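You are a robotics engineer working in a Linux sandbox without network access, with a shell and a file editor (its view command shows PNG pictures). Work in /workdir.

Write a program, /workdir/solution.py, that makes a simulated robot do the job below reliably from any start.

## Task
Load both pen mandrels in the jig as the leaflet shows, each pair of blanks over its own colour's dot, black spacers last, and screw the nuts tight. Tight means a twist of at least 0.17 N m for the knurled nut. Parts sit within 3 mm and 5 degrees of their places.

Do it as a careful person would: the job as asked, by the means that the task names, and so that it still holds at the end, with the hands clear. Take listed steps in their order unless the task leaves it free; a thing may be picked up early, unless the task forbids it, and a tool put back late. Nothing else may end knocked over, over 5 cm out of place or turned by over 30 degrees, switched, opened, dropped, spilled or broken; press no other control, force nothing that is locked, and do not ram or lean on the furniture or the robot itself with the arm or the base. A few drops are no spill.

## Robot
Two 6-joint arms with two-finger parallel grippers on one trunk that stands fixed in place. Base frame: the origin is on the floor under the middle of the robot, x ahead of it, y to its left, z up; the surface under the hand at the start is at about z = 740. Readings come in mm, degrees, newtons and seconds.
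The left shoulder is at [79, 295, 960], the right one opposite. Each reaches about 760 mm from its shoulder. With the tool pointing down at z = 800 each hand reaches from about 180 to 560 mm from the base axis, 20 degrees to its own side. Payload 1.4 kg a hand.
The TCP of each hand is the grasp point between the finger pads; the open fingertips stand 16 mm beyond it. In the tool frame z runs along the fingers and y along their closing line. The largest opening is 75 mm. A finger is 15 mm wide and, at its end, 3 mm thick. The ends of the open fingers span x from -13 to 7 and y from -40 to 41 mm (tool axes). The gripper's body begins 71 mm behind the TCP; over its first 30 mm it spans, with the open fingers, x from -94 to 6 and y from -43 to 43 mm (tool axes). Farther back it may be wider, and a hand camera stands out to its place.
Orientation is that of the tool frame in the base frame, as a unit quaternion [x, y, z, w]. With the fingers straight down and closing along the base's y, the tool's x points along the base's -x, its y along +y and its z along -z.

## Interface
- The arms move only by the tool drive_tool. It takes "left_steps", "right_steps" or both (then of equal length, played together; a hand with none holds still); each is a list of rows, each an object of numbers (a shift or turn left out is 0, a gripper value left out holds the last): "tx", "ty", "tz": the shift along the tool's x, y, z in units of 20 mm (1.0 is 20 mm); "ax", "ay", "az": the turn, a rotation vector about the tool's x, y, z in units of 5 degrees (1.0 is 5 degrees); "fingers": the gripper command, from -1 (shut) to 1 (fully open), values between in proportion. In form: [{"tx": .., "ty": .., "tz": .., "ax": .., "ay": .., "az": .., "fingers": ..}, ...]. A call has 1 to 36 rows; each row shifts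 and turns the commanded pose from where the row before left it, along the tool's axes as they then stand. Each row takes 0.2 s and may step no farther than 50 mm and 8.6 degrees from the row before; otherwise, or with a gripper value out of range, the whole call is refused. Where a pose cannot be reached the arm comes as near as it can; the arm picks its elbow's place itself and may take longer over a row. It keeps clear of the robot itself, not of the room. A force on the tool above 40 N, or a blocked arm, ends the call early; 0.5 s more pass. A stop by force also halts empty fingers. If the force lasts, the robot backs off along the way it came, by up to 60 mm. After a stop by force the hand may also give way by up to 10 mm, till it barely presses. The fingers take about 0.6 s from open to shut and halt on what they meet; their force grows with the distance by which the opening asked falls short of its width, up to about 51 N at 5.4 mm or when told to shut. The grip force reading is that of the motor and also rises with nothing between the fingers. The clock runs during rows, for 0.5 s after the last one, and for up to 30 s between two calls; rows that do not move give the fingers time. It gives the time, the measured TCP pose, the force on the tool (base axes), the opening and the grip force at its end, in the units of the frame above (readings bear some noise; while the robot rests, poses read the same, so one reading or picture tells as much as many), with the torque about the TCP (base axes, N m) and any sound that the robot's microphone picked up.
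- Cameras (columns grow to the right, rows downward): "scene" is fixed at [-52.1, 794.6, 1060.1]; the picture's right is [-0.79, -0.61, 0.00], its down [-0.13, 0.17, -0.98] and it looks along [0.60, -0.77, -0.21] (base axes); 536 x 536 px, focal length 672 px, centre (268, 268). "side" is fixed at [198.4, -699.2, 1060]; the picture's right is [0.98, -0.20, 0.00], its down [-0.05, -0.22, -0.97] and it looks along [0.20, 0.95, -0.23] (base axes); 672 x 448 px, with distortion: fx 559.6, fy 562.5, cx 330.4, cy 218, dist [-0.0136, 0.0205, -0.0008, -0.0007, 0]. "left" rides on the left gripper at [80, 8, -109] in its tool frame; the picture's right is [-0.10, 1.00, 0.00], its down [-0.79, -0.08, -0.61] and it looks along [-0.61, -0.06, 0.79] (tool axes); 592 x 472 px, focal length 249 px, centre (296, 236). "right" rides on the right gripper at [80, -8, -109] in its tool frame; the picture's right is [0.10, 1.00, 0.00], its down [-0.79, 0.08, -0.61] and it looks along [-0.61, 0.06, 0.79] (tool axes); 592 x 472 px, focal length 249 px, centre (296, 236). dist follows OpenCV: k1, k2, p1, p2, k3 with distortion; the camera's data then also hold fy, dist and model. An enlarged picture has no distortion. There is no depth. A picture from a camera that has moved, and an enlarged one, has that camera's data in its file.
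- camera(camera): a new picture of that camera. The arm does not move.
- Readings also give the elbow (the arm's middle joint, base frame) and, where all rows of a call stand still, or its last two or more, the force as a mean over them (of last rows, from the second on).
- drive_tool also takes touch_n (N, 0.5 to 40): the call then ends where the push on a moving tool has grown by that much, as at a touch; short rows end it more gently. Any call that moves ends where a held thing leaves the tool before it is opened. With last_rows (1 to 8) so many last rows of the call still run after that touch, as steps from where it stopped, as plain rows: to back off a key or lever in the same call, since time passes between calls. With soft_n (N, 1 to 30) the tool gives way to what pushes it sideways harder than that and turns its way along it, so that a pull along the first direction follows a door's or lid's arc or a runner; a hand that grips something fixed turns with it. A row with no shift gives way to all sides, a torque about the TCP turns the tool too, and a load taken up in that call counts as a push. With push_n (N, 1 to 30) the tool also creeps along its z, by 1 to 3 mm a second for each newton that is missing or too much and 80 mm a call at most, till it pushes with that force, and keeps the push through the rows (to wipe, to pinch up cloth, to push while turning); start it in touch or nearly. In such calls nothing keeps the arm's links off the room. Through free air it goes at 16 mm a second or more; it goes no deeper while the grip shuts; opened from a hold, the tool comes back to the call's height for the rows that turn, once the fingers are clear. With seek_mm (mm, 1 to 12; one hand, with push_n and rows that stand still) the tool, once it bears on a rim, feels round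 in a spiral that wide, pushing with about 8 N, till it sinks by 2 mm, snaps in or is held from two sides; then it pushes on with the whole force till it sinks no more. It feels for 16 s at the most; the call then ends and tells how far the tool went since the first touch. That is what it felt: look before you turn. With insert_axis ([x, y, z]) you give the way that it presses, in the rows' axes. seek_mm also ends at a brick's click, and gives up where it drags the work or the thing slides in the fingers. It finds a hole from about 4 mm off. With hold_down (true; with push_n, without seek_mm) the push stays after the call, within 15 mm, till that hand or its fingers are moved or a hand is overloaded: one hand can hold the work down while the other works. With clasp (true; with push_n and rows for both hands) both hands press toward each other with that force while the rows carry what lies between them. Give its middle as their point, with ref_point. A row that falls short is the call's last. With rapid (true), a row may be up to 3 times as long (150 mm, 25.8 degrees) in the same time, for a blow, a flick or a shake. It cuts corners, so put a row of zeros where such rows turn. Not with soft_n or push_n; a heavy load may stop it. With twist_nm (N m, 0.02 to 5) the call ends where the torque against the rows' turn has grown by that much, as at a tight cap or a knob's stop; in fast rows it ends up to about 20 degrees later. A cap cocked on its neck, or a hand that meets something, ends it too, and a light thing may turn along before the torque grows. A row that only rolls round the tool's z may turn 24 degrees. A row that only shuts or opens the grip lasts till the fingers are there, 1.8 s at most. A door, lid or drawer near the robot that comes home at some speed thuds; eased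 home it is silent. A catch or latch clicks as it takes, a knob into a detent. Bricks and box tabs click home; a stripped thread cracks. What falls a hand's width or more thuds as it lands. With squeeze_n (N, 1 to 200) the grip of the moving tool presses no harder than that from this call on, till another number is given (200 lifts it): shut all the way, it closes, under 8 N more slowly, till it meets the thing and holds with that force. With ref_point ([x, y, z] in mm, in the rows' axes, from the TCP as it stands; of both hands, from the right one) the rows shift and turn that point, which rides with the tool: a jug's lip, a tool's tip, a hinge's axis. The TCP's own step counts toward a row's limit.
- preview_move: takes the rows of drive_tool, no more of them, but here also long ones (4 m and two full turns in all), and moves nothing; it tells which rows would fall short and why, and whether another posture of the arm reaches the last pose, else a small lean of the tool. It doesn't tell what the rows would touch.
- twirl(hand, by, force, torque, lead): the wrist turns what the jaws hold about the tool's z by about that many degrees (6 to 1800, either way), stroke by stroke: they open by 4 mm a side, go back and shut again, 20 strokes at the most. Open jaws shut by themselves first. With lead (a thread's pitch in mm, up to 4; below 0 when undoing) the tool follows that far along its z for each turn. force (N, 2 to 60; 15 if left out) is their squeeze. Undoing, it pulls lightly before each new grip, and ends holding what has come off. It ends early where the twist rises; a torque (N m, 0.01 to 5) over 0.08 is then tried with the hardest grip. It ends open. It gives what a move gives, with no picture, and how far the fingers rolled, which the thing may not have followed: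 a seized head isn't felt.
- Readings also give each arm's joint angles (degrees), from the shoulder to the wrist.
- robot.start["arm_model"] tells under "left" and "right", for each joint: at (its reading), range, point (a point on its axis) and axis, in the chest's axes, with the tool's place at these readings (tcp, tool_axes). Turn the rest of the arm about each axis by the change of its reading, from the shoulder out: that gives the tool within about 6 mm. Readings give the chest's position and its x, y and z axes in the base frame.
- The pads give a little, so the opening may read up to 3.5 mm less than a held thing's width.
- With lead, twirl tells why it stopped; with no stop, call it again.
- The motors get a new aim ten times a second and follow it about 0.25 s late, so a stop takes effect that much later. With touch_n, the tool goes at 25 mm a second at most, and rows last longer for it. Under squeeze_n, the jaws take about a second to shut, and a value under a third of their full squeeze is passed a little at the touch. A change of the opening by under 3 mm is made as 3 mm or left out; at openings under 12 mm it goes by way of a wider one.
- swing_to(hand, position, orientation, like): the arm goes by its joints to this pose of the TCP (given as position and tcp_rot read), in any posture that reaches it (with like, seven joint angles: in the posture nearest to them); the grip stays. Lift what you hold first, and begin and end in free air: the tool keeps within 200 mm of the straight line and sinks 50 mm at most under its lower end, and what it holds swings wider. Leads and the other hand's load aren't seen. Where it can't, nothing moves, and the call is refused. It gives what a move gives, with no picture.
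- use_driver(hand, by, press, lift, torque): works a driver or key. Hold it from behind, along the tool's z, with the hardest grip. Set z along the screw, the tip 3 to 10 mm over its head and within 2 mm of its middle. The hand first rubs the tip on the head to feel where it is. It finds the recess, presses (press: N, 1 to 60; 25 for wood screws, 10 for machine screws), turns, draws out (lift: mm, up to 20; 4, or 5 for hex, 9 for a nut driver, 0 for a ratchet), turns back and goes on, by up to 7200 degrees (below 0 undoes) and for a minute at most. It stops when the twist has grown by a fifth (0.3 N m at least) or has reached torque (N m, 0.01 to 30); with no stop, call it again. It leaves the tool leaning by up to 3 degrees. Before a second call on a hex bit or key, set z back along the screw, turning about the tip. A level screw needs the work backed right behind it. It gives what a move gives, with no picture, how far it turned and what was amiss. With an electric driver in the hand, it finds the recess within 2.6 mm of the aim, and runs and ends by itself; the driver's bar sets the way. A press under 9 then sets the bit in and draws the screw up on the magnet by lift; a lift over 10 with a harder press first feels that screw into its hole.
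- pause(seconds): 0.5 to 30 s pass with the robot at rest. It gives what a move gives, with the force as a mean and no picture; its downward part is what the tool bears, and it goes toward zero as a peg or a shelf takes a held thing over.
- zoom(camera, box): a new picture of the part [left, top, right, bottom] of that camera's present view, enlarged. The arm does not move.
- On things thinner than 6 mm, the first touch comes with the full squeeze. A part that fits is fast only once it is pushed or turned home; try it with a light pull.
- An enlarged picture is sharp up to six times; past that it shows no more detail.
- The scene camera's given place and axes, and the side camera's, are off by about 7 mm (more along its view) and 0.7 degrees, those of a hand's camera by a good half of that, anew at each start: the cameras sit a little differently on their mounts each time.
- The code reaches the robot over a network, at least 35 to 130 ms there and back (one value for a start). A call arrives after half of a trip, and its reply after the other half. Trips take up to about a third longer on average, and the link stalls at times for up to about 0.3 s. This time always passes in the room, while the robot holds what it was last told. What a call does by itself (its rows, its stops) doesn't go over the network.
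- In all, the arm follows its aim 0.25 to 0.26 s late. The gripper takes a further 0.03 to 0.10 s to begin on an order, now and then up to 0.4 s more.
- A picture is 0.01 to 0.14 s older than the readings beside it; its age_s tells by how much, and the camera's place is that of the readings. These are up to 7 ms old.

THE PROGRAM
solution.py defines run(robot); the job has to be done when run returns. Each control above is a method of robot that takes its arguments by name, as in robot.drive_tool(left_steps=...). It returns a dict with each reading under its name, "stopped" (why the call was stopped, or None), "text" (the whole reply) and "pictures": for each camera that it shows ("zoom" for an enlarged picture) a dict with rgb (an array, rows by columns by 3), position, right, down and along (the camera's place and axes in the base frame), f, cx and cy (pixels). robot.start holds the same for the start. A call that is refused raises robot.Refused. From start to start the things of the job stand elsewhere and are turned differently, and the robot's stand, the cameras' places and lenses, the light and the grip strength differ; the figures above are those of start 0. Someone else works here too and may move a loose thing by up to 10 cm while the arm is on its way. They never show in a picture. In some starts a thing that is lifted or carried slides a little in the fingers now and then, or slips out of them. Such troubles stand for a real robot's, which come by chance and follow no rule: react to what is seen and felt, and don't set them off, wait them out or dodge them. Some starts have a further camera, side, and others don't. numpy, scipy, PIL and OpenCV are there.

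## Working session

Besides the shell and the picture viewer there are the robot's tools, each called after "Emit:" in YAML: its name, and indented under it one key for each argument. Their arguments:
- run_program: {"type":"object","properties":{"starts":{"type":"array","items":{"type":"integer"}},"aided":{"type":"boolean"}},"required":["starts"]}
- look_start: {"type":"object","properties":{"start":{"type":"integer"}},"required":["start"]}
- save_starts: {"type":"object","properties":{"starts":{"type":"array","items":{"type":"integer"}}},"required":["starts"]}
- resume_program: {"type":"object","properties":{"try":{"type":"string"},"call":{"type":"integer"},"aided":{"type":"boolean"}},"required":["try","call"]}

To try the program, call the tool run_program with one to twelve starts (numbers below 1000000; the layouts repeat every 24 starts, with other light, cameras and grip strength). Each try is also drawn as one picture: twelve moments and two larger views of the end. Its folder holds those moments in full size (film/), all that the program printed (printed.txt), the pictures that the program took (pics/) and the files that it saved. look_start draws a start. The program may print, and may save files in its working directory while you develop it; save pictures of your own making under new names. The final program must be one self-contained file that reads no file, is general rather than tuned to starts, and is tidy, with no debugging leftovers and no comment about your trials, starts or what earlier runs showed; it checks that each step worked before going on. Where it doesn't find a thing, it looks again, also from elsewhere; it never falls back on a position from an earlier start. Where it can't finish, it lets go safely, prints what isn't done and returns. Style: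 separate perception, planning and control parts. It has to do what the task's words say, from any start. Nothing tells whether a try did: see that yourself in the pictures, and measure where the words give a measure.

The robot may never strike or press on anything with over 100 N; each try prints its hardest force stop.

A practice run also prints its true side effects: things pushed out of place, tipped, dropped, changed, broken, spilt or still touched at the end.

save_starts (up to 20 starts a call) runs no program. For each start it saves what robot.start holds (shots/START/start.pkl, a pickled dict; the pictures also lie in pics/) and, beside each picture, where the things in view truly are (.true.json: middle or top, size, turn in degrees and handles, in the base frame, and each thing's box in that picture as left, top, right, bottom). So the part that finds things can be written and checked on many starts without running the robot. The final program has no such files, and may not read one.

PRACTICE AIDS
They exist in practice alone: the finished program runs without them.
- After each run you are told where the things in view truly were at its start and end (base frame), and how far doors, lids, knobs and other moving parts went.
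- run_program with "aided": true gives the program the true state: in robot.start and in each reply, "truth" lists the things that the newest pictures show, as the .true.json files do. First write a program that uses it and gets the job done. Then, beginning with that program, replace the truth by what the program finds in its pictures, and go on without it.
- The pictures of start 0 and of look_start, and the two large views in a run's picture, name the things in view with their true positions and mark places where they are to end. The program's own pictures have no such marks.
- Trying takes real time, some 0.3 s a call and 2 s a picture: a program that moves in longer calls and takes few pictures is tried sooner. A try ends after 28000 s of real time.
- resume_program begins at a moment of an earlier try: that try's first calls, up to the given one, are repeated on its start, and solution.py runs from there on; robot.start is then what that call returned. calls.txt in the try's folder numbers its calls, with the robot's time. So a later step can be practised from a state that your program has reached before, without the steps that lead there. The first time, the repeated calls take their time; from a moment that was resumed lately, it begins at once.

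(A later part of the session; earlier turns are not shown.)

View /tmp/a.png

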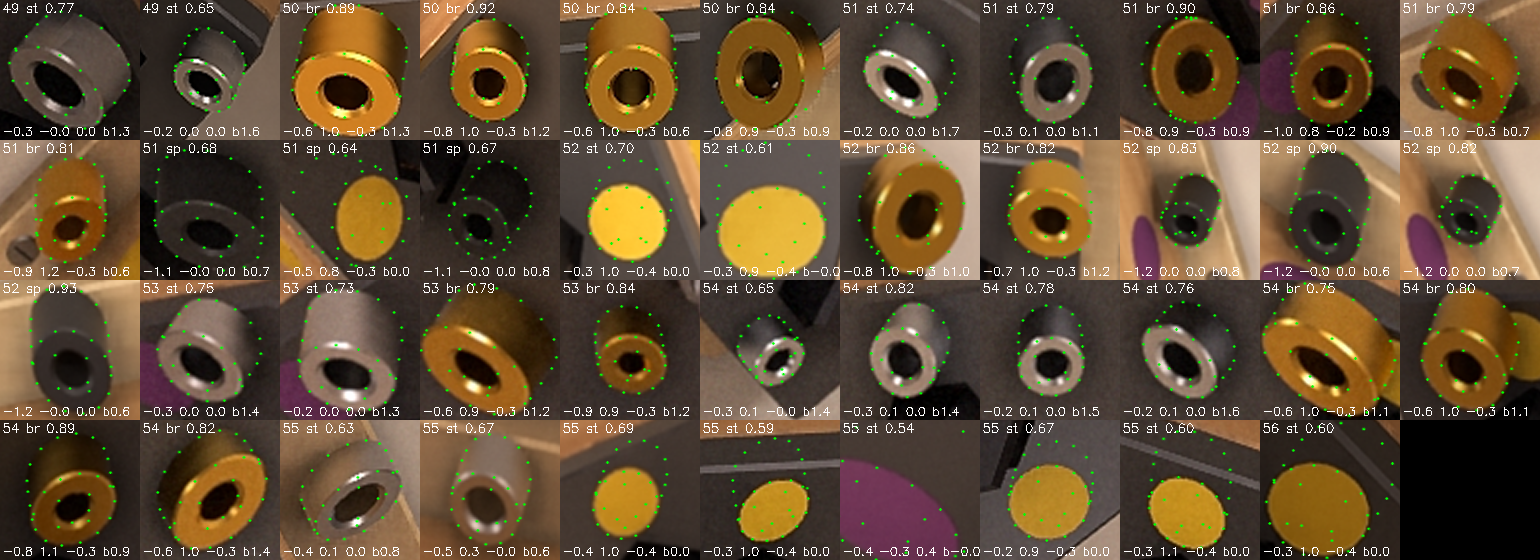

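```bash
cd /workdir; wc -l src/*.py; cp -r src /tmp/src_045pre; cat src/a_base.py
```

```text
   216 src/a_base.py
   819 src/b_perception.py
   214 src/c_calibration.py
   725 src/d_planning.py
   274 src/e_control.py
   186 src/f_survey.py
   511 src/g_skills.py
   136 src/h_job.py
  3081 total
"""Load two pen mandrels in their jig and screw the nuts tight.

Lengths are in mm and angles in degrees, in the robot's base frame.  The file has four parts:
perception, the arms' calibration, planning and control, followed by the job itself.
"""
from contextlib import suppress
from copy import copy
from dataclasses import dataclass, field, replace
from functools import cached_property, partial
from itertools import combinations, product

import cv2
import numpy as np
from scipy.sparse.csgraph import dijkstra
from scipy.spatial.transform import Rotation

# ======================================================================================
# Dimensions of the kit and of the hand
# ======================================================================================

TABLE = 740.0
AREA = ((190.0, 760.0), (-680.0, 680.0))                         # the table within the arms' reach
UP = np.array([0.0, 0.0, 1.0])

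PARTS = {"steel": (6.5, 11.0), "brass": (8.0, 12.0), "spacer": (7.5, 16.0), "nut": (12.5, 11.0),
         "yellow": (9.5, 50.0), "purple": (9.5, 50.0)}           # half width and height
BLANKS = ("yellow", "purple")
COUNTS = {"mandrel": 2, "steel": 4, "brass": 2, "spacer": 2, "nut": 2, "yellow": 2, "purple": 2}
ORDER = ("mandrel", "steel", "blank", "brass", "blank", "steel", "spacer", "nut")
WEIGHTS = {"steel": 0.08, "brass": 0.16, "spacer": 0.1, "nut": 0.4, "yellow": 0.2, "purple": 0.2, "mandrel": 2.0}
CHAMFERS = {"steel": 0.45, "brass": 0.5, "spacer": 0.5, "nut": 0.9}
BLANK_CHAMFERS = (1.1, 0.6)                              # along it, and round its ends
BORE, BORE_MOUTH = 3.3, 4.15

JIG_HEIGHT, JIG_HALF, JIG_FOOT = 67.0, (33.0, 85.0), (47.0, 99.0)
SOCKET_OFFSET, SOCKET_MOUTH, DOT_OFFSET, DOT_RADIUS = 55.0, 13.3, 23.5, 6.5
RACK_HEIGHT, RACK_HALF, RACK_FOOT, RACK_PITCH = 56.0, (56.0, 23.0), (80.0, 36.0), 68.0
FOOT_HEIGHT, RACK_SEAT = 8.0, 11.0
SOCKET_DEPTH, HEX_TURN = 10.0, 0.0

MANDREL, SHANK, COLLAR_TOP, FIRST_SEAT = 240.0, 46.0, 72.0, 73.5   # measured from its lower end
THREAD, PITCH, NUT_START = 16.0, 1.0, 228.5
ROD_RADIUS, COLLAR_FLAT, SHANK_RADIUS, SHANK_END = 3.1, 11.0, 8.75, 7.7

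HEIGHTS = {"jig": JIG_HEIGHT, "rack": RACK_HEIGHT, "socket": 0.0, "mandrel": MANDREL,
           **{kind: height for kind, (_, height) in PARTS.items()}}

FULL_GAP = 75.0


class Trouble(Exception):
    """A step did not work."""


class Unseen(Trouble):
    """A look did not show what it should."""


class Slid(Unseen):
    """A mandrel has slid through the fingers."""


class Barred(Trouble):
    """An arm finds no way to a pose."""


class Stopped(Trouble):
    """The robot ended a move early."""


class Retry(Trouble):
    """A step did not work, but the map is still right."""


class Hopeless(Exception):
    """The job can't be finished."""


# ======================================================================================
# Geometry
# ======================================================================================

def unit(v):
    return v / (np.linalg.norm(v, axis=-1, keepdims=True) + 1e-12)


def turned(vector):
    """Matrices of rotation vectors that are given in degrees."""
    vector = np.asarray(vector, float)
    flat = Rotation.from_rotvec(np.radians(vector.reshape(-1, 3))).as_matrix()
    return flat.reshape(vector.shape + (3,))


def turn_of(matrix):
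    """Rotation vectors, in degrees, of matrices."""
    flat = Rotation.from_matrix(matrix.reshape(-1, 3, 3)).as_rotvec(degrees=True)
    return flat.reshape(matrix.shape[:-1])


def yawed(angle):
    return turned(np.multiply.outer(angle, UP))


def heading(angle):
    return yawed(angle)[..., 0]


def bearing(v):
    return np.degrees(np.arctan2(v[..., 1], v[..., 0]))


def wrap(angle, period=360.0):
    return (angle + period / 2) % period - period / 2


def evenly(limit, step):
    """Values from -limit to limit, about step apart, with zero among them."""
    count = int(limit / step + 0.5)
    return np.arange(-count, count + 1) * limit / max(count, 1)


def feeling_round(radius):
    """Level offsets to try in turn: none at first, then round a circle."""
    return [np.zeros(3), *(radius * heading(np.array([180.0, 0, 90, 270, 135, 315, 45, 225])))]


def level_distance(a, b):
    return np.linalg.norm((np.asarray(a) - b)[..., :2], axis=-1)


def tool_axes(azimuth, tilt, spin=0.0):
    """The tool leaning by tilt from straight down toward azimuth, then rolled by spin."""
    return (yawed(azimuth) @ turned(np.multiply.outer(180.0 - np.asarray(tilt), [0, 1, 0]))
            @ yawed(spin))


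def pose_of(place, axes):
    """Homogeneous matrices of places and axes."""
    place, axes = np.asarray(place, float), np.asarray(axes, float)
    pose = np.zeros(np.broadcast_shapes(place.shape[:-1], axes.shape[:-2]) + (4, 4))
    pose[..., :3, :3], pose[..., :3, 3], pose[..., 3, 3] = axes, place, 1.0
    return pose


def shifted(pose, shift):
    return pose_of(pose[..., :3, 3] + shift, pose[..., :3, :3])


def swung(pose, centre, angles):
    """A pose turned about the upright through centre, rising and sinking as on the thread."""
    return pose_of(centre + np.multiply.outer(angles, UP) * PITCH / 360, yawed(angles)) @ shifted(pose, -centre)


def carried(pose, points):
    """Points given in a pose's own axes, in the frame of that pose."""
    return points @ np.swapaxes(pose[..., :3, :3], -1, -2) + pose[..., None, :3, 3]


def difference(goal, pose):
    """The shift and the turn that take pose to goal."""
    turn = turn_of(goal[..., :3, :3] @ np.swapaxes(pose[..., :3, :3], -1, -2))
    return np.concatenate([goal[..., :3, 3] - pose[..., :3, 3], turn], -1)


@dataclass(eq=False)
class Body:
    """A rigid thing; `at` is the middle of its lower face."""
    kind: str
    at: np.ndarray
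    axes: np.ndarray = field(default_factory=lambda: np.eye(3))
    score: float = 0.0
    colours: tuple = ()
    feature: object = None                               # the piece of it that is looked for, if not all
    pivot: float = None                                  # the height of that piece

    def point(self, local):
        return self.at + np.asarray(local, float) @ self.axes.T

    def local(self, point):
        return (point - self.at) @ self.axes

    @property
    def yaw(self):
        return bearing(self.axes[:, 0])

    @property
    def lying(self):
        return abs(self.axes[2, 2]) < 0.5

    @property
    def height(self):
        return HEIGHTS[self.kind]

    @property
    def middle(self):
        return self.point([0, 0, self.height / 2 if self.pivot is None else self.pivot])

    @property
    def top(self):
        return self.point([0, 0, self.height])

    @property
    def pose(self):
        return pose_of(self.at, self.axes)

    def moved(self, shift, turn=(0, 0, 0)):
        """A copy that is shifted, and turned about its middle."""
        turn = turned(turn)
        return replace(self, at=self.middle + shift + turn @ (self.at - self.middle), axes=turn @ self.axes)

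    def flipped(self):
        """A copy of a lying body that is turned end for end."""
        return self.moved(0.0, 180 * UP)

    def posed(self, pose):
        return replace(self, at=pose[:3, 3].copy(), axes=pose[:3, :3].copy())
```

```bash
cd /workdir; cat src/b_perception.py
```

```text
# ======================================================================================
# Perception
# ======================================================================================

def sample(image, pixels):
    """The image's values at any array of pixel places; zero outside of it."""
    flat = pixels.reshape(-1, 2).astype(np.float32)
    count = len(flat)
    width = max(1, min(count, 4096))
    padded = np.zeros((count + -count % width, 2), np.float32)
    padded[:count] = flat
    values = cv2.remap(image, padded.reshape(-1, width, 2), None, cv2.INTER_LINEAR)
    return values.reshape(len(padded), -1)[:count].reshape(pixels.shape[:-1] + image.shape[2:])


class Edges:
    """Strength and direction of the colour edges in an image."""

    def __init__(self, rgb, mask):
        self.colour = cv2.GaussianBlur(np.log(rgb.astype(np.float32) + 20), (0, 0), 1.0)
        across = cv2.Sobel(self.colour, -1, 1, 0, scale=1 / 8)
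        down = cv2.Sobel(self.colour, -1, 0, 1, scale=1 / 8)
        add = np.ones((1, 3), np.float32)
        xx, yy, xy = (cv2.transform(p, add) for p in (across * across, down * down, across * down))
        self.tensor = np.dstack([xx, yy, xy])
        self.noise = float(max(6 * np.median((xx + yy)[::5, ::5]), 2e-4))
        self.direction = np.dstack([xx - yy, 2 * xy]) / (xx + yy + self.noise)[..., None]
        if mask is not None:
            self.direction[mask > 0] = 0

    def agreement(self, pixels, normals):
        """Near 1 where an edge runs across the normal, near 0 on plain or jumbled ground."""
        seen, x, y = sample(self.direction, pixels), normals[..., 0], normals[..., 1]
        return seen[..., 0] * (x * x - y * y) + seen[..., 1] * 2 * x * y

    def nearest(self, pixels, normals, reach):
        """How far along each normal the next edge lies, and how clear it is."""
        steps = np.arange(-reach, reach + 0.01, 0.5)
        tensor = sample(self.tensor, pixels[:, None] + normals[:, None] * steps[:, None])
        x, y = normals[:, :1], normals[:, 1:]
        slope = np.sqrt(np.maximum(0, tensor[..., 0] * x * x + tensor[..., 1] * y * y
                                   + 2 * tensor[..., 2] * x * y))
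        peaks = np.zeros_like(slope)
        inner = slope[:, 1:-1]
        peaks[:, 1:-1] = inner * ((inner >= slope[:, :-2]) & (inner > slope[:, 2:]))
        merit = peaks / (peaks + 2 * self.noise ** 0.5) * np.exp(-0.85 * (steps / reach) ** 2)
        best, rows = np.clip(merit.argmax(1), 1, len(steps) - 2), np.arange(len(pixels))
        a, b, c = (slope[rows, best + k] for k in (-1, 0, 1))
        between = np.clip(0.5 * (a - c) / np.minimum(a - 2 * b + c, -1e-9), -1, 1)
        power = peaks[rows, best] ** 2
        return steps[best] + 0.5 * between, power / (power + self.noise)


class View:
    """A picture with the pose of its camera; `mask` is set where the hand hides the scene."""

    def __init__(self, picture):
        self.rgb = np.asarray(picture["rgb"])
        self.focal = picture["f"]
        self.centre = np.array([picture["cx"], picture["cy"]]) - 0.5
        self.pose = pose_of(picture["position"],
                            turned(turn_of(np.c_[picture["right"], picture["down"], picture["along"]])))
        self.mask = None

    eye = property(lambda self: self.pose[:3, 3])
    axes = property(lambda self: self.pose[:3, :3])
    size = property(lambda self: np.array(self.rgb.shape[1::-1]))

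    @cached_property
    def edges(self):
        return Edges(self.rgb, self.mask)

    def forget(self):
        self.__dict__.pop("edges", None)

    def cut(self, points, border=25):
        """The part of the view round these points; None if few of them are in it."""
        shown = self.shows(points)
        if shown.mean() < 0.3:
            return None
        pixels = self.project(points[shown])
        low = np.maximum(pixels.min(0) - border, 0).astype(int)
        window = tuple(slice(low[k], int(pixels[:, k].max() + border)) for k in (1, 0))
        part = copy(self)
        part.forget()
        part.rgb, part.centre = self.rgb[window], self.centre - low
        part.mask = None if self.mask is None else self.mask[window].copy()
        return part

    def reduced(self, share):
        """The same view with fewer pixels."""
        small, size = copy(self), np.round(self.size * share).astype(int)
        small.forget()
        small.rgb = cv2.resize(self.rgb, size, interpolation=cv2.INTER_AREA)
        small.mask = None if self.mask is None else cv2.resize(self.mask, size, interpolation=cv2.INTER_AREA)
        small.focal, small.centre = self.focal * size[0] / self.size[0], (self.centre + 0.5) * size / self.size - 0.5
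        return small

    def hide(self, points):
        """Mask what lies behind the hull of these points."""
        if self.mask is None:
            self.mask = np.zeros(self.rgb.shape[:2], np.uint8)
        if self.depth(points).min() > 10:
            cv2.fillConvexPoly(self.mask, cv2.convexHull(self.project(points).astype(np.int32)), 255)

    def depth(self, points):
        return (points - self.eye) @ self.axes[:, 2]

    def project(self, points):
        local = (points - self.eye) @ self.axes
        return self.centre + self.focal * local[..., :2] / np.maximum(local[..., 2:], 1.0)

    def ray(self, pixels):
        slope = (np.asarray(pixels, float) - self.centre) / self.focal
        return np.concatenate([slope, np.ones_like(slope[..., :1])], -1) @ self.axes.T

    def at_height(self, pixels, height):
        ray = self.ray(pixels)
        return self.eye + ray * (height - self.eye[2]) / np.minimum(ray[..., 2:], -1e-3)

    def open_at(self, pixels):
        inside = ((pixels > 2) & (pixels < self.size - 3)).all(-1)
        return inside if self.mask is None else inside & (sample(self.mask, pixels) == 0)

    def shows(self, points):
        return self.open_at(self.project(points)) & (self.depth(points) > 20)

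    def trace(self, points, tangents):
        """Pixels and normals of a contour."""
        pixels = self.project(points)
        along = unit(self.project(points + 0.05 * tangents) - pixels)
        return pixels, np.stack([-along[..., 1], along[..., 0]], -1)


# ---- Contours: points with tangents in a thing's own axes, as seen from an eye ---------

def arc(radius, height, count, middle=0.0, half=180.0, centre=(0.0, 0.0)):
    angle = np.radians(middle + half * (2 * (np.arange(count) + 0.5) / count - 1))
    cos, sin = np.cos(angle), np.sin(angle)
    return np.c_[centre[0] + radius * cos, centre[1] + radius * sin, np.full(count, height),
                 -sin, cos, np.zeros(count)]


def line(start, end, count):
    start, way = np.array(start, float), np.subtract(end, start)
    share = (np.arange(count)[:, None] + 0.5) / count
    return np.c_[start + way * share, np.tile(unit(way), (count, 1))]


def flanks(radius, low, high, eye, count):
    """The two lines that bound a cylinder."""
    half = np.arccos(min(1.0, radius / np.hypot(*eye[:2])))
    angles = np.arctan2(eye[1], eye[0]) + np.array([-half, half])
    return [line([x, y, low], [x, y, high], count)
            for x, y in zip(radius * np.cos(angles), radius * np.sin(angles))]


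def polygon(flat, sides, centre=(0.0, 0.0)):
    """Corners of a regular polygon that has a side facing along y."""
    angle = np.pi / 2 + (np.arange(sides) + 0.5) * 2 * np.pi / sides
    return centre + np.c_[np.cos(angle), np.sin(angle)] * flat / np.cos(np.pi / sides)


def prism(corners, low, high, eye, count, upright, rounding=0.0):
    """The visible rims and the bounding edges of a prism."""
    following = np.roll(corners, -1, 0)
    way = following - corners
    facing = (eye[0] - corners[:, 0]) * way[:, 1] - (eye[1] - corners[:, 1]) * way[:, 0] > 0
    lines = []
    for i, (a, b) in enumerate(zip(corners, following)):
        lines += [line([*a, z], [*b, z], count)
                  for z, exposed in ((high, eye[2] > high), (low, eye[2] < low))
                  if exposed or facing[i]]
        if facing[i] != facing[i - 1]:
            a = a - rounding * unit(a)
            lines.append(line([*a, low], [*a, high], upright))
    return lines


def rims(profile, eye, count):
    """The edges of a turned shape that face the eye; its profile runs outward, up and inward."""
    faces, lines = unit(np.diff(profile, axis=0)), []
    for corner, pair in zip(profile[1:], zip(faces, faces[1:])):
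        ring = arc(*corner, count)
        sight = unit(eye - ring[:, :3])
        outward = sight[:, 0] * ring[:, 4] - sight[:, 1] * ring[:, 3]
        lines.append(ring[np.maximum(*[rise * outward - run * sight[:, 2] for run, rise in pair]) > 0.03])
    return lines


def outer_lines(profile, eye, count):
    """The lines that bound a slender turned shape on both sides."""
    side = unit(np.cross(UP, eye))
    return [line(sign * r * side + low * UP, sign * s * side + high * UP, count)
            for (r, low), (s, high) in zip(profile, profile[1:]) for sign in (-1, 1)]


def outline(corners, eye, spacing):
    """The lines that bound a convex shape."""
    rays = corners - eye
    ahead = unit(rays.mean(0))
    flat = rays @ np.linalg.svd(ahead[None])[2][1:].T / (rays @ ahead)[:, None]
    ring = corners[cv2.convexHull(flat.astype(np.float32), returnPoints=False).ravel()]
    counts = (np.linalg.norm(np.roll(ring, -1, 0) - ring, axis=1) / spacing).astype(int)
    return [line(a, b, count) for a, b, count in zip(ring, np.roll(ring, -1, 0), counts) if count > 1]


def part_contour(kind, eye, detail):
    radius, height = PARTS[kind]
    toward = bearing(eye)
    if kind in BLANKS and detail > 2:
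        side, end = BLANK_CHAMFERS
        section = np.array([(x * a, y * b) for x, y in product((1, -1), repeat=2)
                            for a, b in ((radius, radius - side), (radius - side, radius))])
        lines = outline(np.vstack([np.c_[section * (1 - inset / radius), np.full(8, z)] for inset, z
                                   in ((end, 0), (0, end), (0, height - end), (end, height))]), eye, 1.3)
    elif kind in BLANKS:
        lines = prism(polygon(radius, 4), 0.1, height - 0.1, eye, 4 * detail, 9 * detail, 0.4)
    elif detail > 2:
        inner, low, high = radius - CHAMFERS[kind], CHAMFERS[kind], height - CHAMFERS[kind]
        lines = flanks(radius, low, high, eye, 4 * detail) + rims(
            [(0, 0), (inner, 0), (radius, low), (radius, high), (inner, height), (0, height)], eye, 16 * detail)
    else:
        half = np.degrees(np.arccos(min(1.0, radius / np.hypot(*eye[:2]))))
        lines = flanks(radius, 0.5, height - 0.5, eye, 4 * detail)
        for z, exposed in ((height - 0.15, eye[2] > height), (0.15, eye[2] < 0)):
            lines.append(arc(radius - 0.15, z, 20 * detail) if exposed
                         else arc(radius - 0.15, z, 10 * detail, toward, half))
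    for z, inward in ((height, -0.85), (0.0, 0.85)):
        steepness = (z - eye[2]) * np.sign(inward) / np.hypot(*eye[:2])
        if steepness > 0.04 and detail == 1:
            lines.append(arc((BORE + BORE_MOUTH) / 2, z + inward / 2, 8))
        elif steepness > 0.04:
            lines += [arc(BORE_MOUTH, z, 6 * detail)] + [arc(BORE, z + inward, 3 * detail, toward + 180, 70)] * int(steepness > 0.2)
    return lines


def tip_contour(eye, detail, bare):
    """The upper end of a mandrel, down to the height bare."""
    shoulder = MANDREL - THREAD
    thread = [(3.0 if k % 2 else 2.47, MANDREL - 1.1 - k * PITCH / 2) for k in range(28, -1, -1)]
    lines = outer_lines(thread, eye, 1) + outer_lines([thread[-1], (1.92, MANDREL)], eye, detail)
    lines += rims([thread[-1], (1.92, MANDREL), (0, MANDREL)], eye, 6 * detail)
    lines.append(arc(ROD_RADIUS, shoulder, 5 * detail, bearing(eye), 70))
    if bare < shoulder - 3:
        lines += flanks(ROD_RADIUS, bare, shoulder, eye, int((shoulder - bare) * detail / 3))
    return lines


def raised_contour(eye, detail, kind, low):
    """A part that sits on a mandrel from the height low on."""
    return [edge + np.r_[low * UP, 0, 0, 0] for edge in part_contour(kind, eye - low * UP, detail)]


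def collar_contour(eye, detail, sunk=0.0):
    """A mandrel's hexagon, less what is sunk in a socket, with a piece of its rod."""
    corners, lines = polygon(COLLAR_FLAT, 6), flanks(ROD_RADIUS, COLLAR_TOP + 2, COLLAR_TOP + 24, eye, 5 * detail)
    lines += [edge for edge in prism(corners, SHANK + 0.5 + sunk, COLLAR_TOP - 2, eye, 2 * detail, 6 * detail)
              if not sunk or edge[-1, 2] > SHANK + 1 + sunk]
    return lines + [edge for edge in prism(corners * 0.84, COLLAR_TOP - 0.1, COLLAR_TOP, eye, 2 * detail, 1)
                    if len(edge) > 1 and edge[0, 2] > COLLAR_TOP - 0.05]


def shank_contour(eye, detail):
    """A mandrel's hexagon and the taper under it."""
    return (collar_contour(eye, detail) + [arc(SHANK_END, 0.3, 6 * detail, bearing(eye), 80)]
            + outer_lines([(SHANK_END, 1), (SHANK_RADIUS - 0.1, SHANK - 5)], eye, 10 * detail))


def rod_contour(eye, detail, middle):
    """A piece of a mandrel's bare rod."""
    return flanks(ROD_RADIUS, middle - 13, middle + 13, eye, 10 * detail)


def socket_contour(eye, detail):
    """The chamfered mouth of a socket, with its dot."""
    lines = [arc(DOT_RADIUS, 0, 10 * detail, centre=(-DOT_OFFSET, 0))]
    for flat, z in ((SOCKET_MOUTH, 0.0), (SOCKET_MOUTH - 2, -2.0)):
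        corners = polygon(flat, 6)
        lines += [line([*a, z], [*b, z], 3 * detail) for a, b in zip(corners, np.roll(corners, -1, 0))
                  if z == 0 or unit(a + b) @ unit(eye[:2]) < -0.3]
    return lines


def jig_contour(eye, detail):
    x, y = JIG_HALF
    z = JIG_HEIGHT - 0.8
    lines = [line([s * x, 4 - y, z], [s * x, y - 4, z], 12 * detail) for s in (-1, 1)]
    for side in (-1, 1):
        lines.append(line([4 - x, side * y, z], [x - 4, side * y, z], 6 * detail))
        lines.append(arc(DOT_RADIUS, JIG_HEIGHT, 12 * detail, centre=(-DOT_OFFSET, side * SOCKET_OFFSET)))
        corners = polygon(SOCKET_MOUTH, 6, np.array([0, side * SOCKET_OFFSET]))
        lines += [line([*a, JIG_HEIGHT], [*b, JIG_HEIGHT], 2 * detail)
                  for a, b in zip(corners, np.roll(corners, -1, 0))]
    return lines


def whole(body, eye, detail):
    if body.kind == "jig":
        return jig_contour(eye, detail)
    if body.kind == "socket":
        return socket_contour(eye, detail)
    if body.kind == "mandrel":
        return flanks(ROD_RADIUS, COLLAR_TOP + 3, MANDREL - THREAD, eye, 12 * detail)
    return part_contour(body.kind, eye, detail)


def contour(body, eye, detail=1):
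    """Points and tangents, in the base frame, of the edges that a body shows to an eye."""
    eye = body.local(eye)
    lines = np.vstack(body.feature(eye, detail) if body.feature else whole(body, eye, detail))
    return body.point(lines[:, :3]), lines[:, 3:] @ body.axes.T


def collar_of(mandrel, sunk=0.0):
    return replace(mandrel, feature=partial(collar_contour, sunk=sunk), pivot=60.0)


def shank_of(mandrel):
< truncated lines 321-546 >
...alf = int(radius + 2)
    x, y = np.meshgrid(*[np.arange(-half, half + 1.0)] * 2)
    band = np.maximum(0, 1 - np.abs(np.hypot(x, y) - radius) / 1.2)
    angle = 2 * np.arctan2(y, x)
    return [(band * wave(angle) / band.sum()).astype(np.float32) for wave in (np.cos, np.sin)]


def round_marks(view, height, cell=0.8, range_=520.0):
    """Pixels where a bore or a small round face may lie on a level plane."""
    border = np.stack(np.meshgrid(*[np.linspace(0, n, 24) for n in view.size]), -1).reshape(-1, 2)
    ground = view.at_height(border, height)
    ground = ground[level_distance(ground, view.eye) < range_]
    if len(ground) < 20:
        return np.zeros((0, 2))
    xs, ys = (np.arange(ground[:, k].min() - 10, ground[:, k].max() + 10, cell) for k in (0, 1))
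    corner = np.array([xs[0], ys[0], height]) - view.eye
    lens = np.array([[view.focal, 0, view.centre[0]], [0, view.focal, view.centre[1]], [0, 0, 1]])
    warp = lens @ view.axes.T @ np.c_[[cell, 0, 0], [0, cell, 0], corner]
    plan = cv2.warpPerspective(cv2.GaussianBlur(view.rgb, (0, 0), 0.6), warp, (len(xs), len(ys)),
                               flags=cv2.INTER_LINEAR | cv2.WARP_INVERSE_MAP,
                               borderMode=cv2.BORDER_REPLICATE)
    colour = np.log(plan.astype(np.float32) + 20)
    across, down = (cv2.Sobel(colour, -1, *order, scale=1 / 8) for order in ((1, 0), (0, 1)))
    add = np.ones((1, 3), np.float32)
    xx, yy, xy = (cv2.transform(p, add) for p in (across * across, down * down, across * down))
    total = xx + yy + view.edges.noise * 1.5
    cos, sin = (xx - yy) / total, 2 * xy / total

    def rings(*radii):
        return np.max([cv2.filter2D(cos, -1, a) + cv2.filter2D(sin, -1, b)
                       for a, b in (ring_kernel(r / cell) for r in radii)], 0)

    bore, rim = rings(3.4, 4.4), rings(6.3, 7.5)
    merit = np.maximum(np.maximum(bore, rim), 0.65 * (bore + rim))
    rows, columns = np.nonzero((merit > 0.5) & (merit == cv2.dilate(merit, np.ones((11, 11)))))
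    order = np.argsort(-merit[rows, columns])[:70]
    places = np.c_[xs[columns], ys[rows], np.full(len(rows), height)][order]
    return view.project(places[view.shows(places) & (level_distance(places, view.eye) < range_)])


def settle(body, view, slack=0.1):
    """Fit a part in one view, letting its distance vary by the share slack, and rate it."""
    distance = np.linalg.norm(body.middle - view.eye)
    spread = [slack * distance] * 3 + [0, 0, 20 if body.kind in BLANKS else 0]
    detail = 1 if view.focal / distance < 3 else 2
    body = fit(body, [view], spread, (3, 2, 2), detail)
    body.score = match(body, view, 1, 0.75) or 0.0
    *colour, bare = colour_of(body, view)
    if body.kind not in kinds_for(*colour) or bare < 0.3:
        body.score = 0.0
    return body


def find_parts(view, least=0.6):
    """The parts that stand on the table in this view."""
    table, found = table_colour(view), []
    for pixel in round_marks(view, TABLE + 12):
        face = view.project(view.at_height(pixel, TABLE + 12) + arc(5.8, 0, 12)[:, :3])
        light, yellow, purple = tint(np.median(sample(view.edges.colour, face), 0) - table)
        kinds = kinds_for(light, yellow, purple)
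        if kinds == ("steel",):
            kinds += ("spacer",)
        if light > 0.1:                                  # a face that mirrors a lamp
            kinds = ("steel", "brass", "nut")
        tried = []
        for kind in kinds:
            height = PARTS[kind][1]
            body = Body(kind, view.at_height(pixel, TABLE + height) - height * UP)
            body = slide(body, view, 3, (0.92, 1.0, 1.08), np.outer(range(0, 90 if kind in BLANKS else 1, 10), UP))
            if body.score > least - 0.25:
                tried.append(settle(body, view))
        found += sorted(tried, key=lambda b: -b.score)[:1]
    kept = []
    for body in sorted(found, key=lambda b: -b.score):
        pixel = view.project(body.middle)
        place = view.at_height(pixel, TABLE + body.height / 2)
        scale = view.depth(place) / view.depth(body.middle)
        body.at = place - UP * body.height / 2
        if body.score > least and 0.8 < scale < 1.25 and all(
                level_distance(body.at, other.at) > 12 for other in kept):
            kept.append(body)
    return kept


# ---- Finding a thing that has gone astray -----------------------------------------------

def find_patches(view):
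    """The small things that stand out from the table in a view, as (pixel, kinds that they may be)."""
    contrast = np.abs(view.edges.colour - np.log(cv2.medianBlur(view.rgb, 81) + np.float32(20))).max(-1)
    light, yellow, purple = tint(view.edges.colour - table_colour(view))
    golden, violet = (yellow > 0.38) & (purple < 0.05), (purple > 0.17) & (yellow < 0.2)
    grey = (contrast > 0.14) & (cv2.dilate(np.uint8(golden | violet), np.ones((7, 7))) == 0)
    shown, bare, patches = view.mask == 0, is_bare(light, yellow, purple), []
    sharp = shown & (view.edges.tensor[..., :2].sum(-1) > 4 * view.edges.noise)
    for kinds, blobs in (("brass", "nut", "yellow"), golden), (("purple",), violet), (("steel", "spacer", "mandrel"), grey):
        count, labels = cv2.connectedComponents(cv2.morphologyEx(np.uint8(blobs & shown), cv2.MORPH_CLOSE, np.ones((5, 5))))
        for label in np.flatnonzero(np.bincount(labels[sharp], minlength=count)[1:] > 25) + 1:
            rows, columns = np.nonzero(labels == label)
            pixel = np.average(np.c_[columns, rows], 0, 0.001 + contrast[rows, columns] ** 2)
            area = len(rows) * (view.depth(view.at_height(pixel, TABLE)) / view.focal) ** 2
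            box = tuple(slice(max(index.min() - 12, 0), index.max() + 13) for index in (rows, columns))
            around = shown[box] & (labels[box] != label)
            ground = light[box][around & bare[box]]
            if (40 < area < 9000 and len(ground) > 0.4 * around.sum()
                    and (blobs is not grey or np.median(ground) - np.percentile(light[rows, columns], 8) > 0.33)):
                patches.append((pixel, kinds))
    return patches


def resting_poses(kind):
    """The ways in which a thing can rest at the origin of the table; one that lies has its y downward."""
    if kind == "mandrel":
        body, rest, angles = replace(shank_of(Body(kind, np.zeros(3))), pivot=59.0), COLLAR_FLAT, np.arange(0.0, 360, 8)
    else:
        body, rest, angles = Body(kind, np.zeros(3)), PARTS[kind][0], np.arange(0.0, 180, 10)
    lying = [body.moved(rest * UP - body.middle, turn_of(yawed(angle) @ turned([-90, 0, 0]))) for angle in angles]
    return lying + [body.moved(0.0, angle * UP) for angle in range(0, 90 if kind in BLANKS else 1 if kind in PARTS else 60, 10)]


def seen_toward(kind, view, pixel):
    """The poses in which a thing that rests on the table would show at this pixel."""
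    return [body.moved(view.at_height(pixel, TABLE + body.middle[2]) - body.middle) for body in resting_poses(kind)]


def identify(guesses, view):
    """The likeliest pose of a thing that rests near one of the guesses."""
    kind = guesses[0].kind
    fineness, radius = (1.0, 42) if kind == "mandrel" else (2.0, 20)
    coarse, found = view.reduced(min(1.0, fineness * view.depth(guesses[0].middle) / view.focal)), []
    tried = sorted(((slide(body, coarse, radius, detail=int(fineness)), body.middle[2]) for body in guesses),
                   key=lambda pair: -pair[0].score)
    for rough, height in [pair for pair in tried if pair[0].lying][:4] + [pair for pair in tried if not pair[0].lying][:3]:
        body = locate(rough, view, 2, 6 * UP * (rough.lying or kind in (*BLANKS, "mandrel")))
        rests = view.at_height(view.project(body.middle), height)
        found.append(body.moved(rests - body.middle))
        found[-1].score *= abs(view.depth(rests) / view.depth(body.middle) - 1) < 0.12
    best = max(found, key=lambda body: body.score)
    best.score *= looks_black(best, view) if kind == "mandrel" else kind in kinds_for(*colour_of(best, view)[:3])
    return best


def agree(a, b):
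    """Whether two finds are the same thing in the same pose."""
    along = a.axes[:, 2] @ b.axes[:, 2]
    return a.kind == b.kind and level_distance(a.middle, b.middle) < 14 and (abs(along) if a.kind in PARTS else along) > 0.9


# ---- Finding the jig and the mandrels --------------------------------------------------

def views_of(body, views):
    cuts = [view.cut(contour(body, view.eye)[0]) for view in views]
    return [cut for cut in cuts if cut is not None]


def confirm(body, views, spread, reaches=(6, 4, 3, 2)):
    """Fit a body to all views that show it, and rate it by the better half of them."""
    cuts = views_of(body, views)
    body = fit(body, cuts, spread, reaches)
    scores = sorted(match(body, cut, 1, 0.3) or 0.0 for cut in cuts)
    body.score = float(np.mean(scores[len(scores) // 2:])) if scores else 0.0
    return body


def dots(view):
    """Places on the level of the jig's plate where the view shows a yellow or a purple dot."""
    _, yellow, purple = tint(view.edges.colour - table_colour(view))
    places = []
    for blobs in ((yellow > 0.75) & (purple < -0.2), (purple > 0.25) & (yellow < 0.1)):
        _, _, stats, pixels = cv2.connectedComponentsWithStats(blobs.astype(np.uint8))
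        corners = view.at_height(pixels[1:, None] + [[0, 0], [1, 0], [0, 1]], TABLE + JIG_HEIGHT)
        cell = np.abs(np.cross(corners[:, 1] - corners[:, 0], corners[:, 2] - corners[:, 0])[:, 2])
        share = stats[1:, cv2.CC_STAT_AREA] * cell / (np.pi * DOT_RADIUS ** 2)
        places.append(corners[(share > 0.5) & (share < 1.7), 0])
    view.forget()
    return places


def find_jig(views):
    """The jig, with its y toward the purple dot; None if it is not seen."""
    tried = []
    for view in views:
        for yellow, purple in product(*dots(view)):
            if abs(level_distance(yellow, purple) - 2 * SOCKET_OFFSET) < 8:
                for side in (1, -1):
                    axes = yawed(bearing(purple - yellow) - 90 * side)
                    at = (yellow + purple) / 2 + axes @ [DOT_OFFSET, 0, -JIG_HEIGHT]
                    jig = fit(Body("jig", at, axes), [view], [4, 4, 4, 0, 0, 3], (6, 4, 3, 2))
                    jig.score, jig.colours = match(jig, view, 1, 0.5) or 0.0, ("yellow", "purple")[::side]
                    tried.append(jig)
        view.forget()
    best = max(tried, key=lambda jig: jig.score, default=None)
    return confirm(best, views, [4, 4, 3, 0, 0, 3]) if best and best.score > 0.5 else None


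def find_rods(views, count, cell=3.0):
    """The likeliest places of upright mandrels, voted for by the upright edges in the views."""
    xs, ys = np.arange(*AREA[0], cell), np.arange(*AREA[1], cell)
    grid = np.stack(np.meshgrid(xs, ys, [0.0], indexing="ij"), -1).reshape(-1, 3).astype(np.float32)
    votes, chances = np.zeros(len(grid)), np.zeros(len(grid))
    for view in views:
        blurred = cv2.GaussianBlur(view.edges.direction, (0, 0), 2.5)
        near = np.nonzero(view.shows(grid + (TABLE + 110) * UP))[0]
        for height in np.arange(90, 200, 12):
            pixels, normals = view.trace(grid[near] + (TABLE + height) * UP, UP)
            shown, (x, y), seen = view.open_at(pixels), normals.T, sample(blurred, pixels)
            votes[near] += shown * np.clip(seen[:, 0] * (x * x - y * y) + 2 * seen[:, 1] * x * y, 0, 0.5)
            chances[near] += shown
        view.forget()
    merit = (votes / (chances + 8)).reshape(len(xs), len(ys))
    peaks = np.flatnonzero(merit == cv2.dilate(merit, np.ones((13, 13))))
    return grid[peaks[np.argsort(-merit.ravel()[peaks])[:count]]]


def find_mandrels(views):
    """The two mandrels and their rack; None if they are not seen."""
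    rods = []
    for place in find_rods(views, 8):
        rod = Body("mandrel", place + (TABLE + RACK_SEAT) * UP)
        black = [looks_black(rod, view) for view in views if view.shows(rod.point(COLLAR_TOP * UP))]
        if sum(black) > max(1, len(black) / 2):
            rods.append(max((confirm(rod.moved(offset), views, [3, 3, 0, 0, 0, 0]) for offset in feeling_round(4)),
                            key=lambda body: body.score))
    pairs = [(a, b) for a, b in combinations(rods, 2)
             if min(a.score, b.score) > 0.4 and abs(level_distance(a.at, b.at) - RACK_PITCH) < 7]
    if not pairs:
        return None
    a, b = max(pairs, key=lambda pair: pair[0].score + pair[1].score)
    axes = yawed(bearing(b.at - a.at))
    return replace(a, axes=axes), replace(b, axes=axes), Body("rack", (a.at + b.at) / 2 - RACK_SEAT * UP, axes)


# ---- Other things on the table ---------------------------------------------------------

def find_clutter(views, explained, cell=4.0):
    """Circles (place, radius) over the large patches that no view shows as bare table."""
    xs, ys = np.arange(AREA[0][0] + 60, AREA[0][1], cell), np.arange(*AREA[1], cell)
    cells = np.stack(np.meshgrid(xs, ys, TABLE, indexing="ij"), -1)[:, :, 0]
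    seen, bare = np.zeros(cells.shape[:2], bool), explained(cells)
    for view in views:
        pixels = view.project(cells)
        shown = (view.shows(cells) & (pixels[..., 1] < 0.8 * view.size[1])
                 & (level_distance(cells, view.eye) < 2.5 * (view.eye[2] - TABLE)))
        seen |= shown
        bare |= shown & is_bare(*tint(sample(view.edges.colour, pixels) - table_colour(view)))
        view.forget()
    covered = cv2.medianBlur((seen & ~bare).astype(np.uint8), 5)
    depth, circles = cv2.distanceTransform(np.pad(covered, 1), cv2.DIST_L2, 5)[1:-1, 1:-1] * cell, []
    while depth.max() > 18 and len(circles) < 14:
        index = np.unravel_index(depth.argmax(), depth.shape)
        circles.append((cells[index], depth[index]))
        depth[level_distance(cells, cells[index]) + depth < depth[index] + 14] = 0
    return circles


# ---- The hand's own fingertips ---------------------------------------------------------

def find_fingertips(views, expected):
    """Pixels of the two dark fingertips, in views that differ only in what lies behind them."""
    grey = np.percentile([cv2.cvtColor(view.rgb, cv2.COLOR_RGB2GRAY) for view in views], 80, axis=0)
    tips = []
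    for column, row in expected.astype(int):
        top, left = max(row - 60, 0), column - 70
        patch = grey[top:, left:column + 70]
        dark, light = np.percentile(patch, 3), np.median(patch)
        cover = np.clip((light - patch) / (light - dark) * 1.6 - 0.3, 0, 1)
        _, labels = cv2.connectedComponents((cover > 0.5).astype(np.uint8))
        finger = labels == np.bincount(labels[-1], minlength=2)[1:].argmax() + 1
        cover *= cv2.dilate(finger.astype(np.uint8), np.ones((3, 3)))
        if not 200 < cover.sum() < 6000:
            return None
        end = np.interp(30.0, cover.sum(1).cumsum(), np.arange(len(cover)) + 0.5)
        cap = cover[:int(end) + 6].sum(0)
        tips.append([left + cap @ np.arange(len(cap)) / cap.sum(), top + end])
    return np.array(tips)
```

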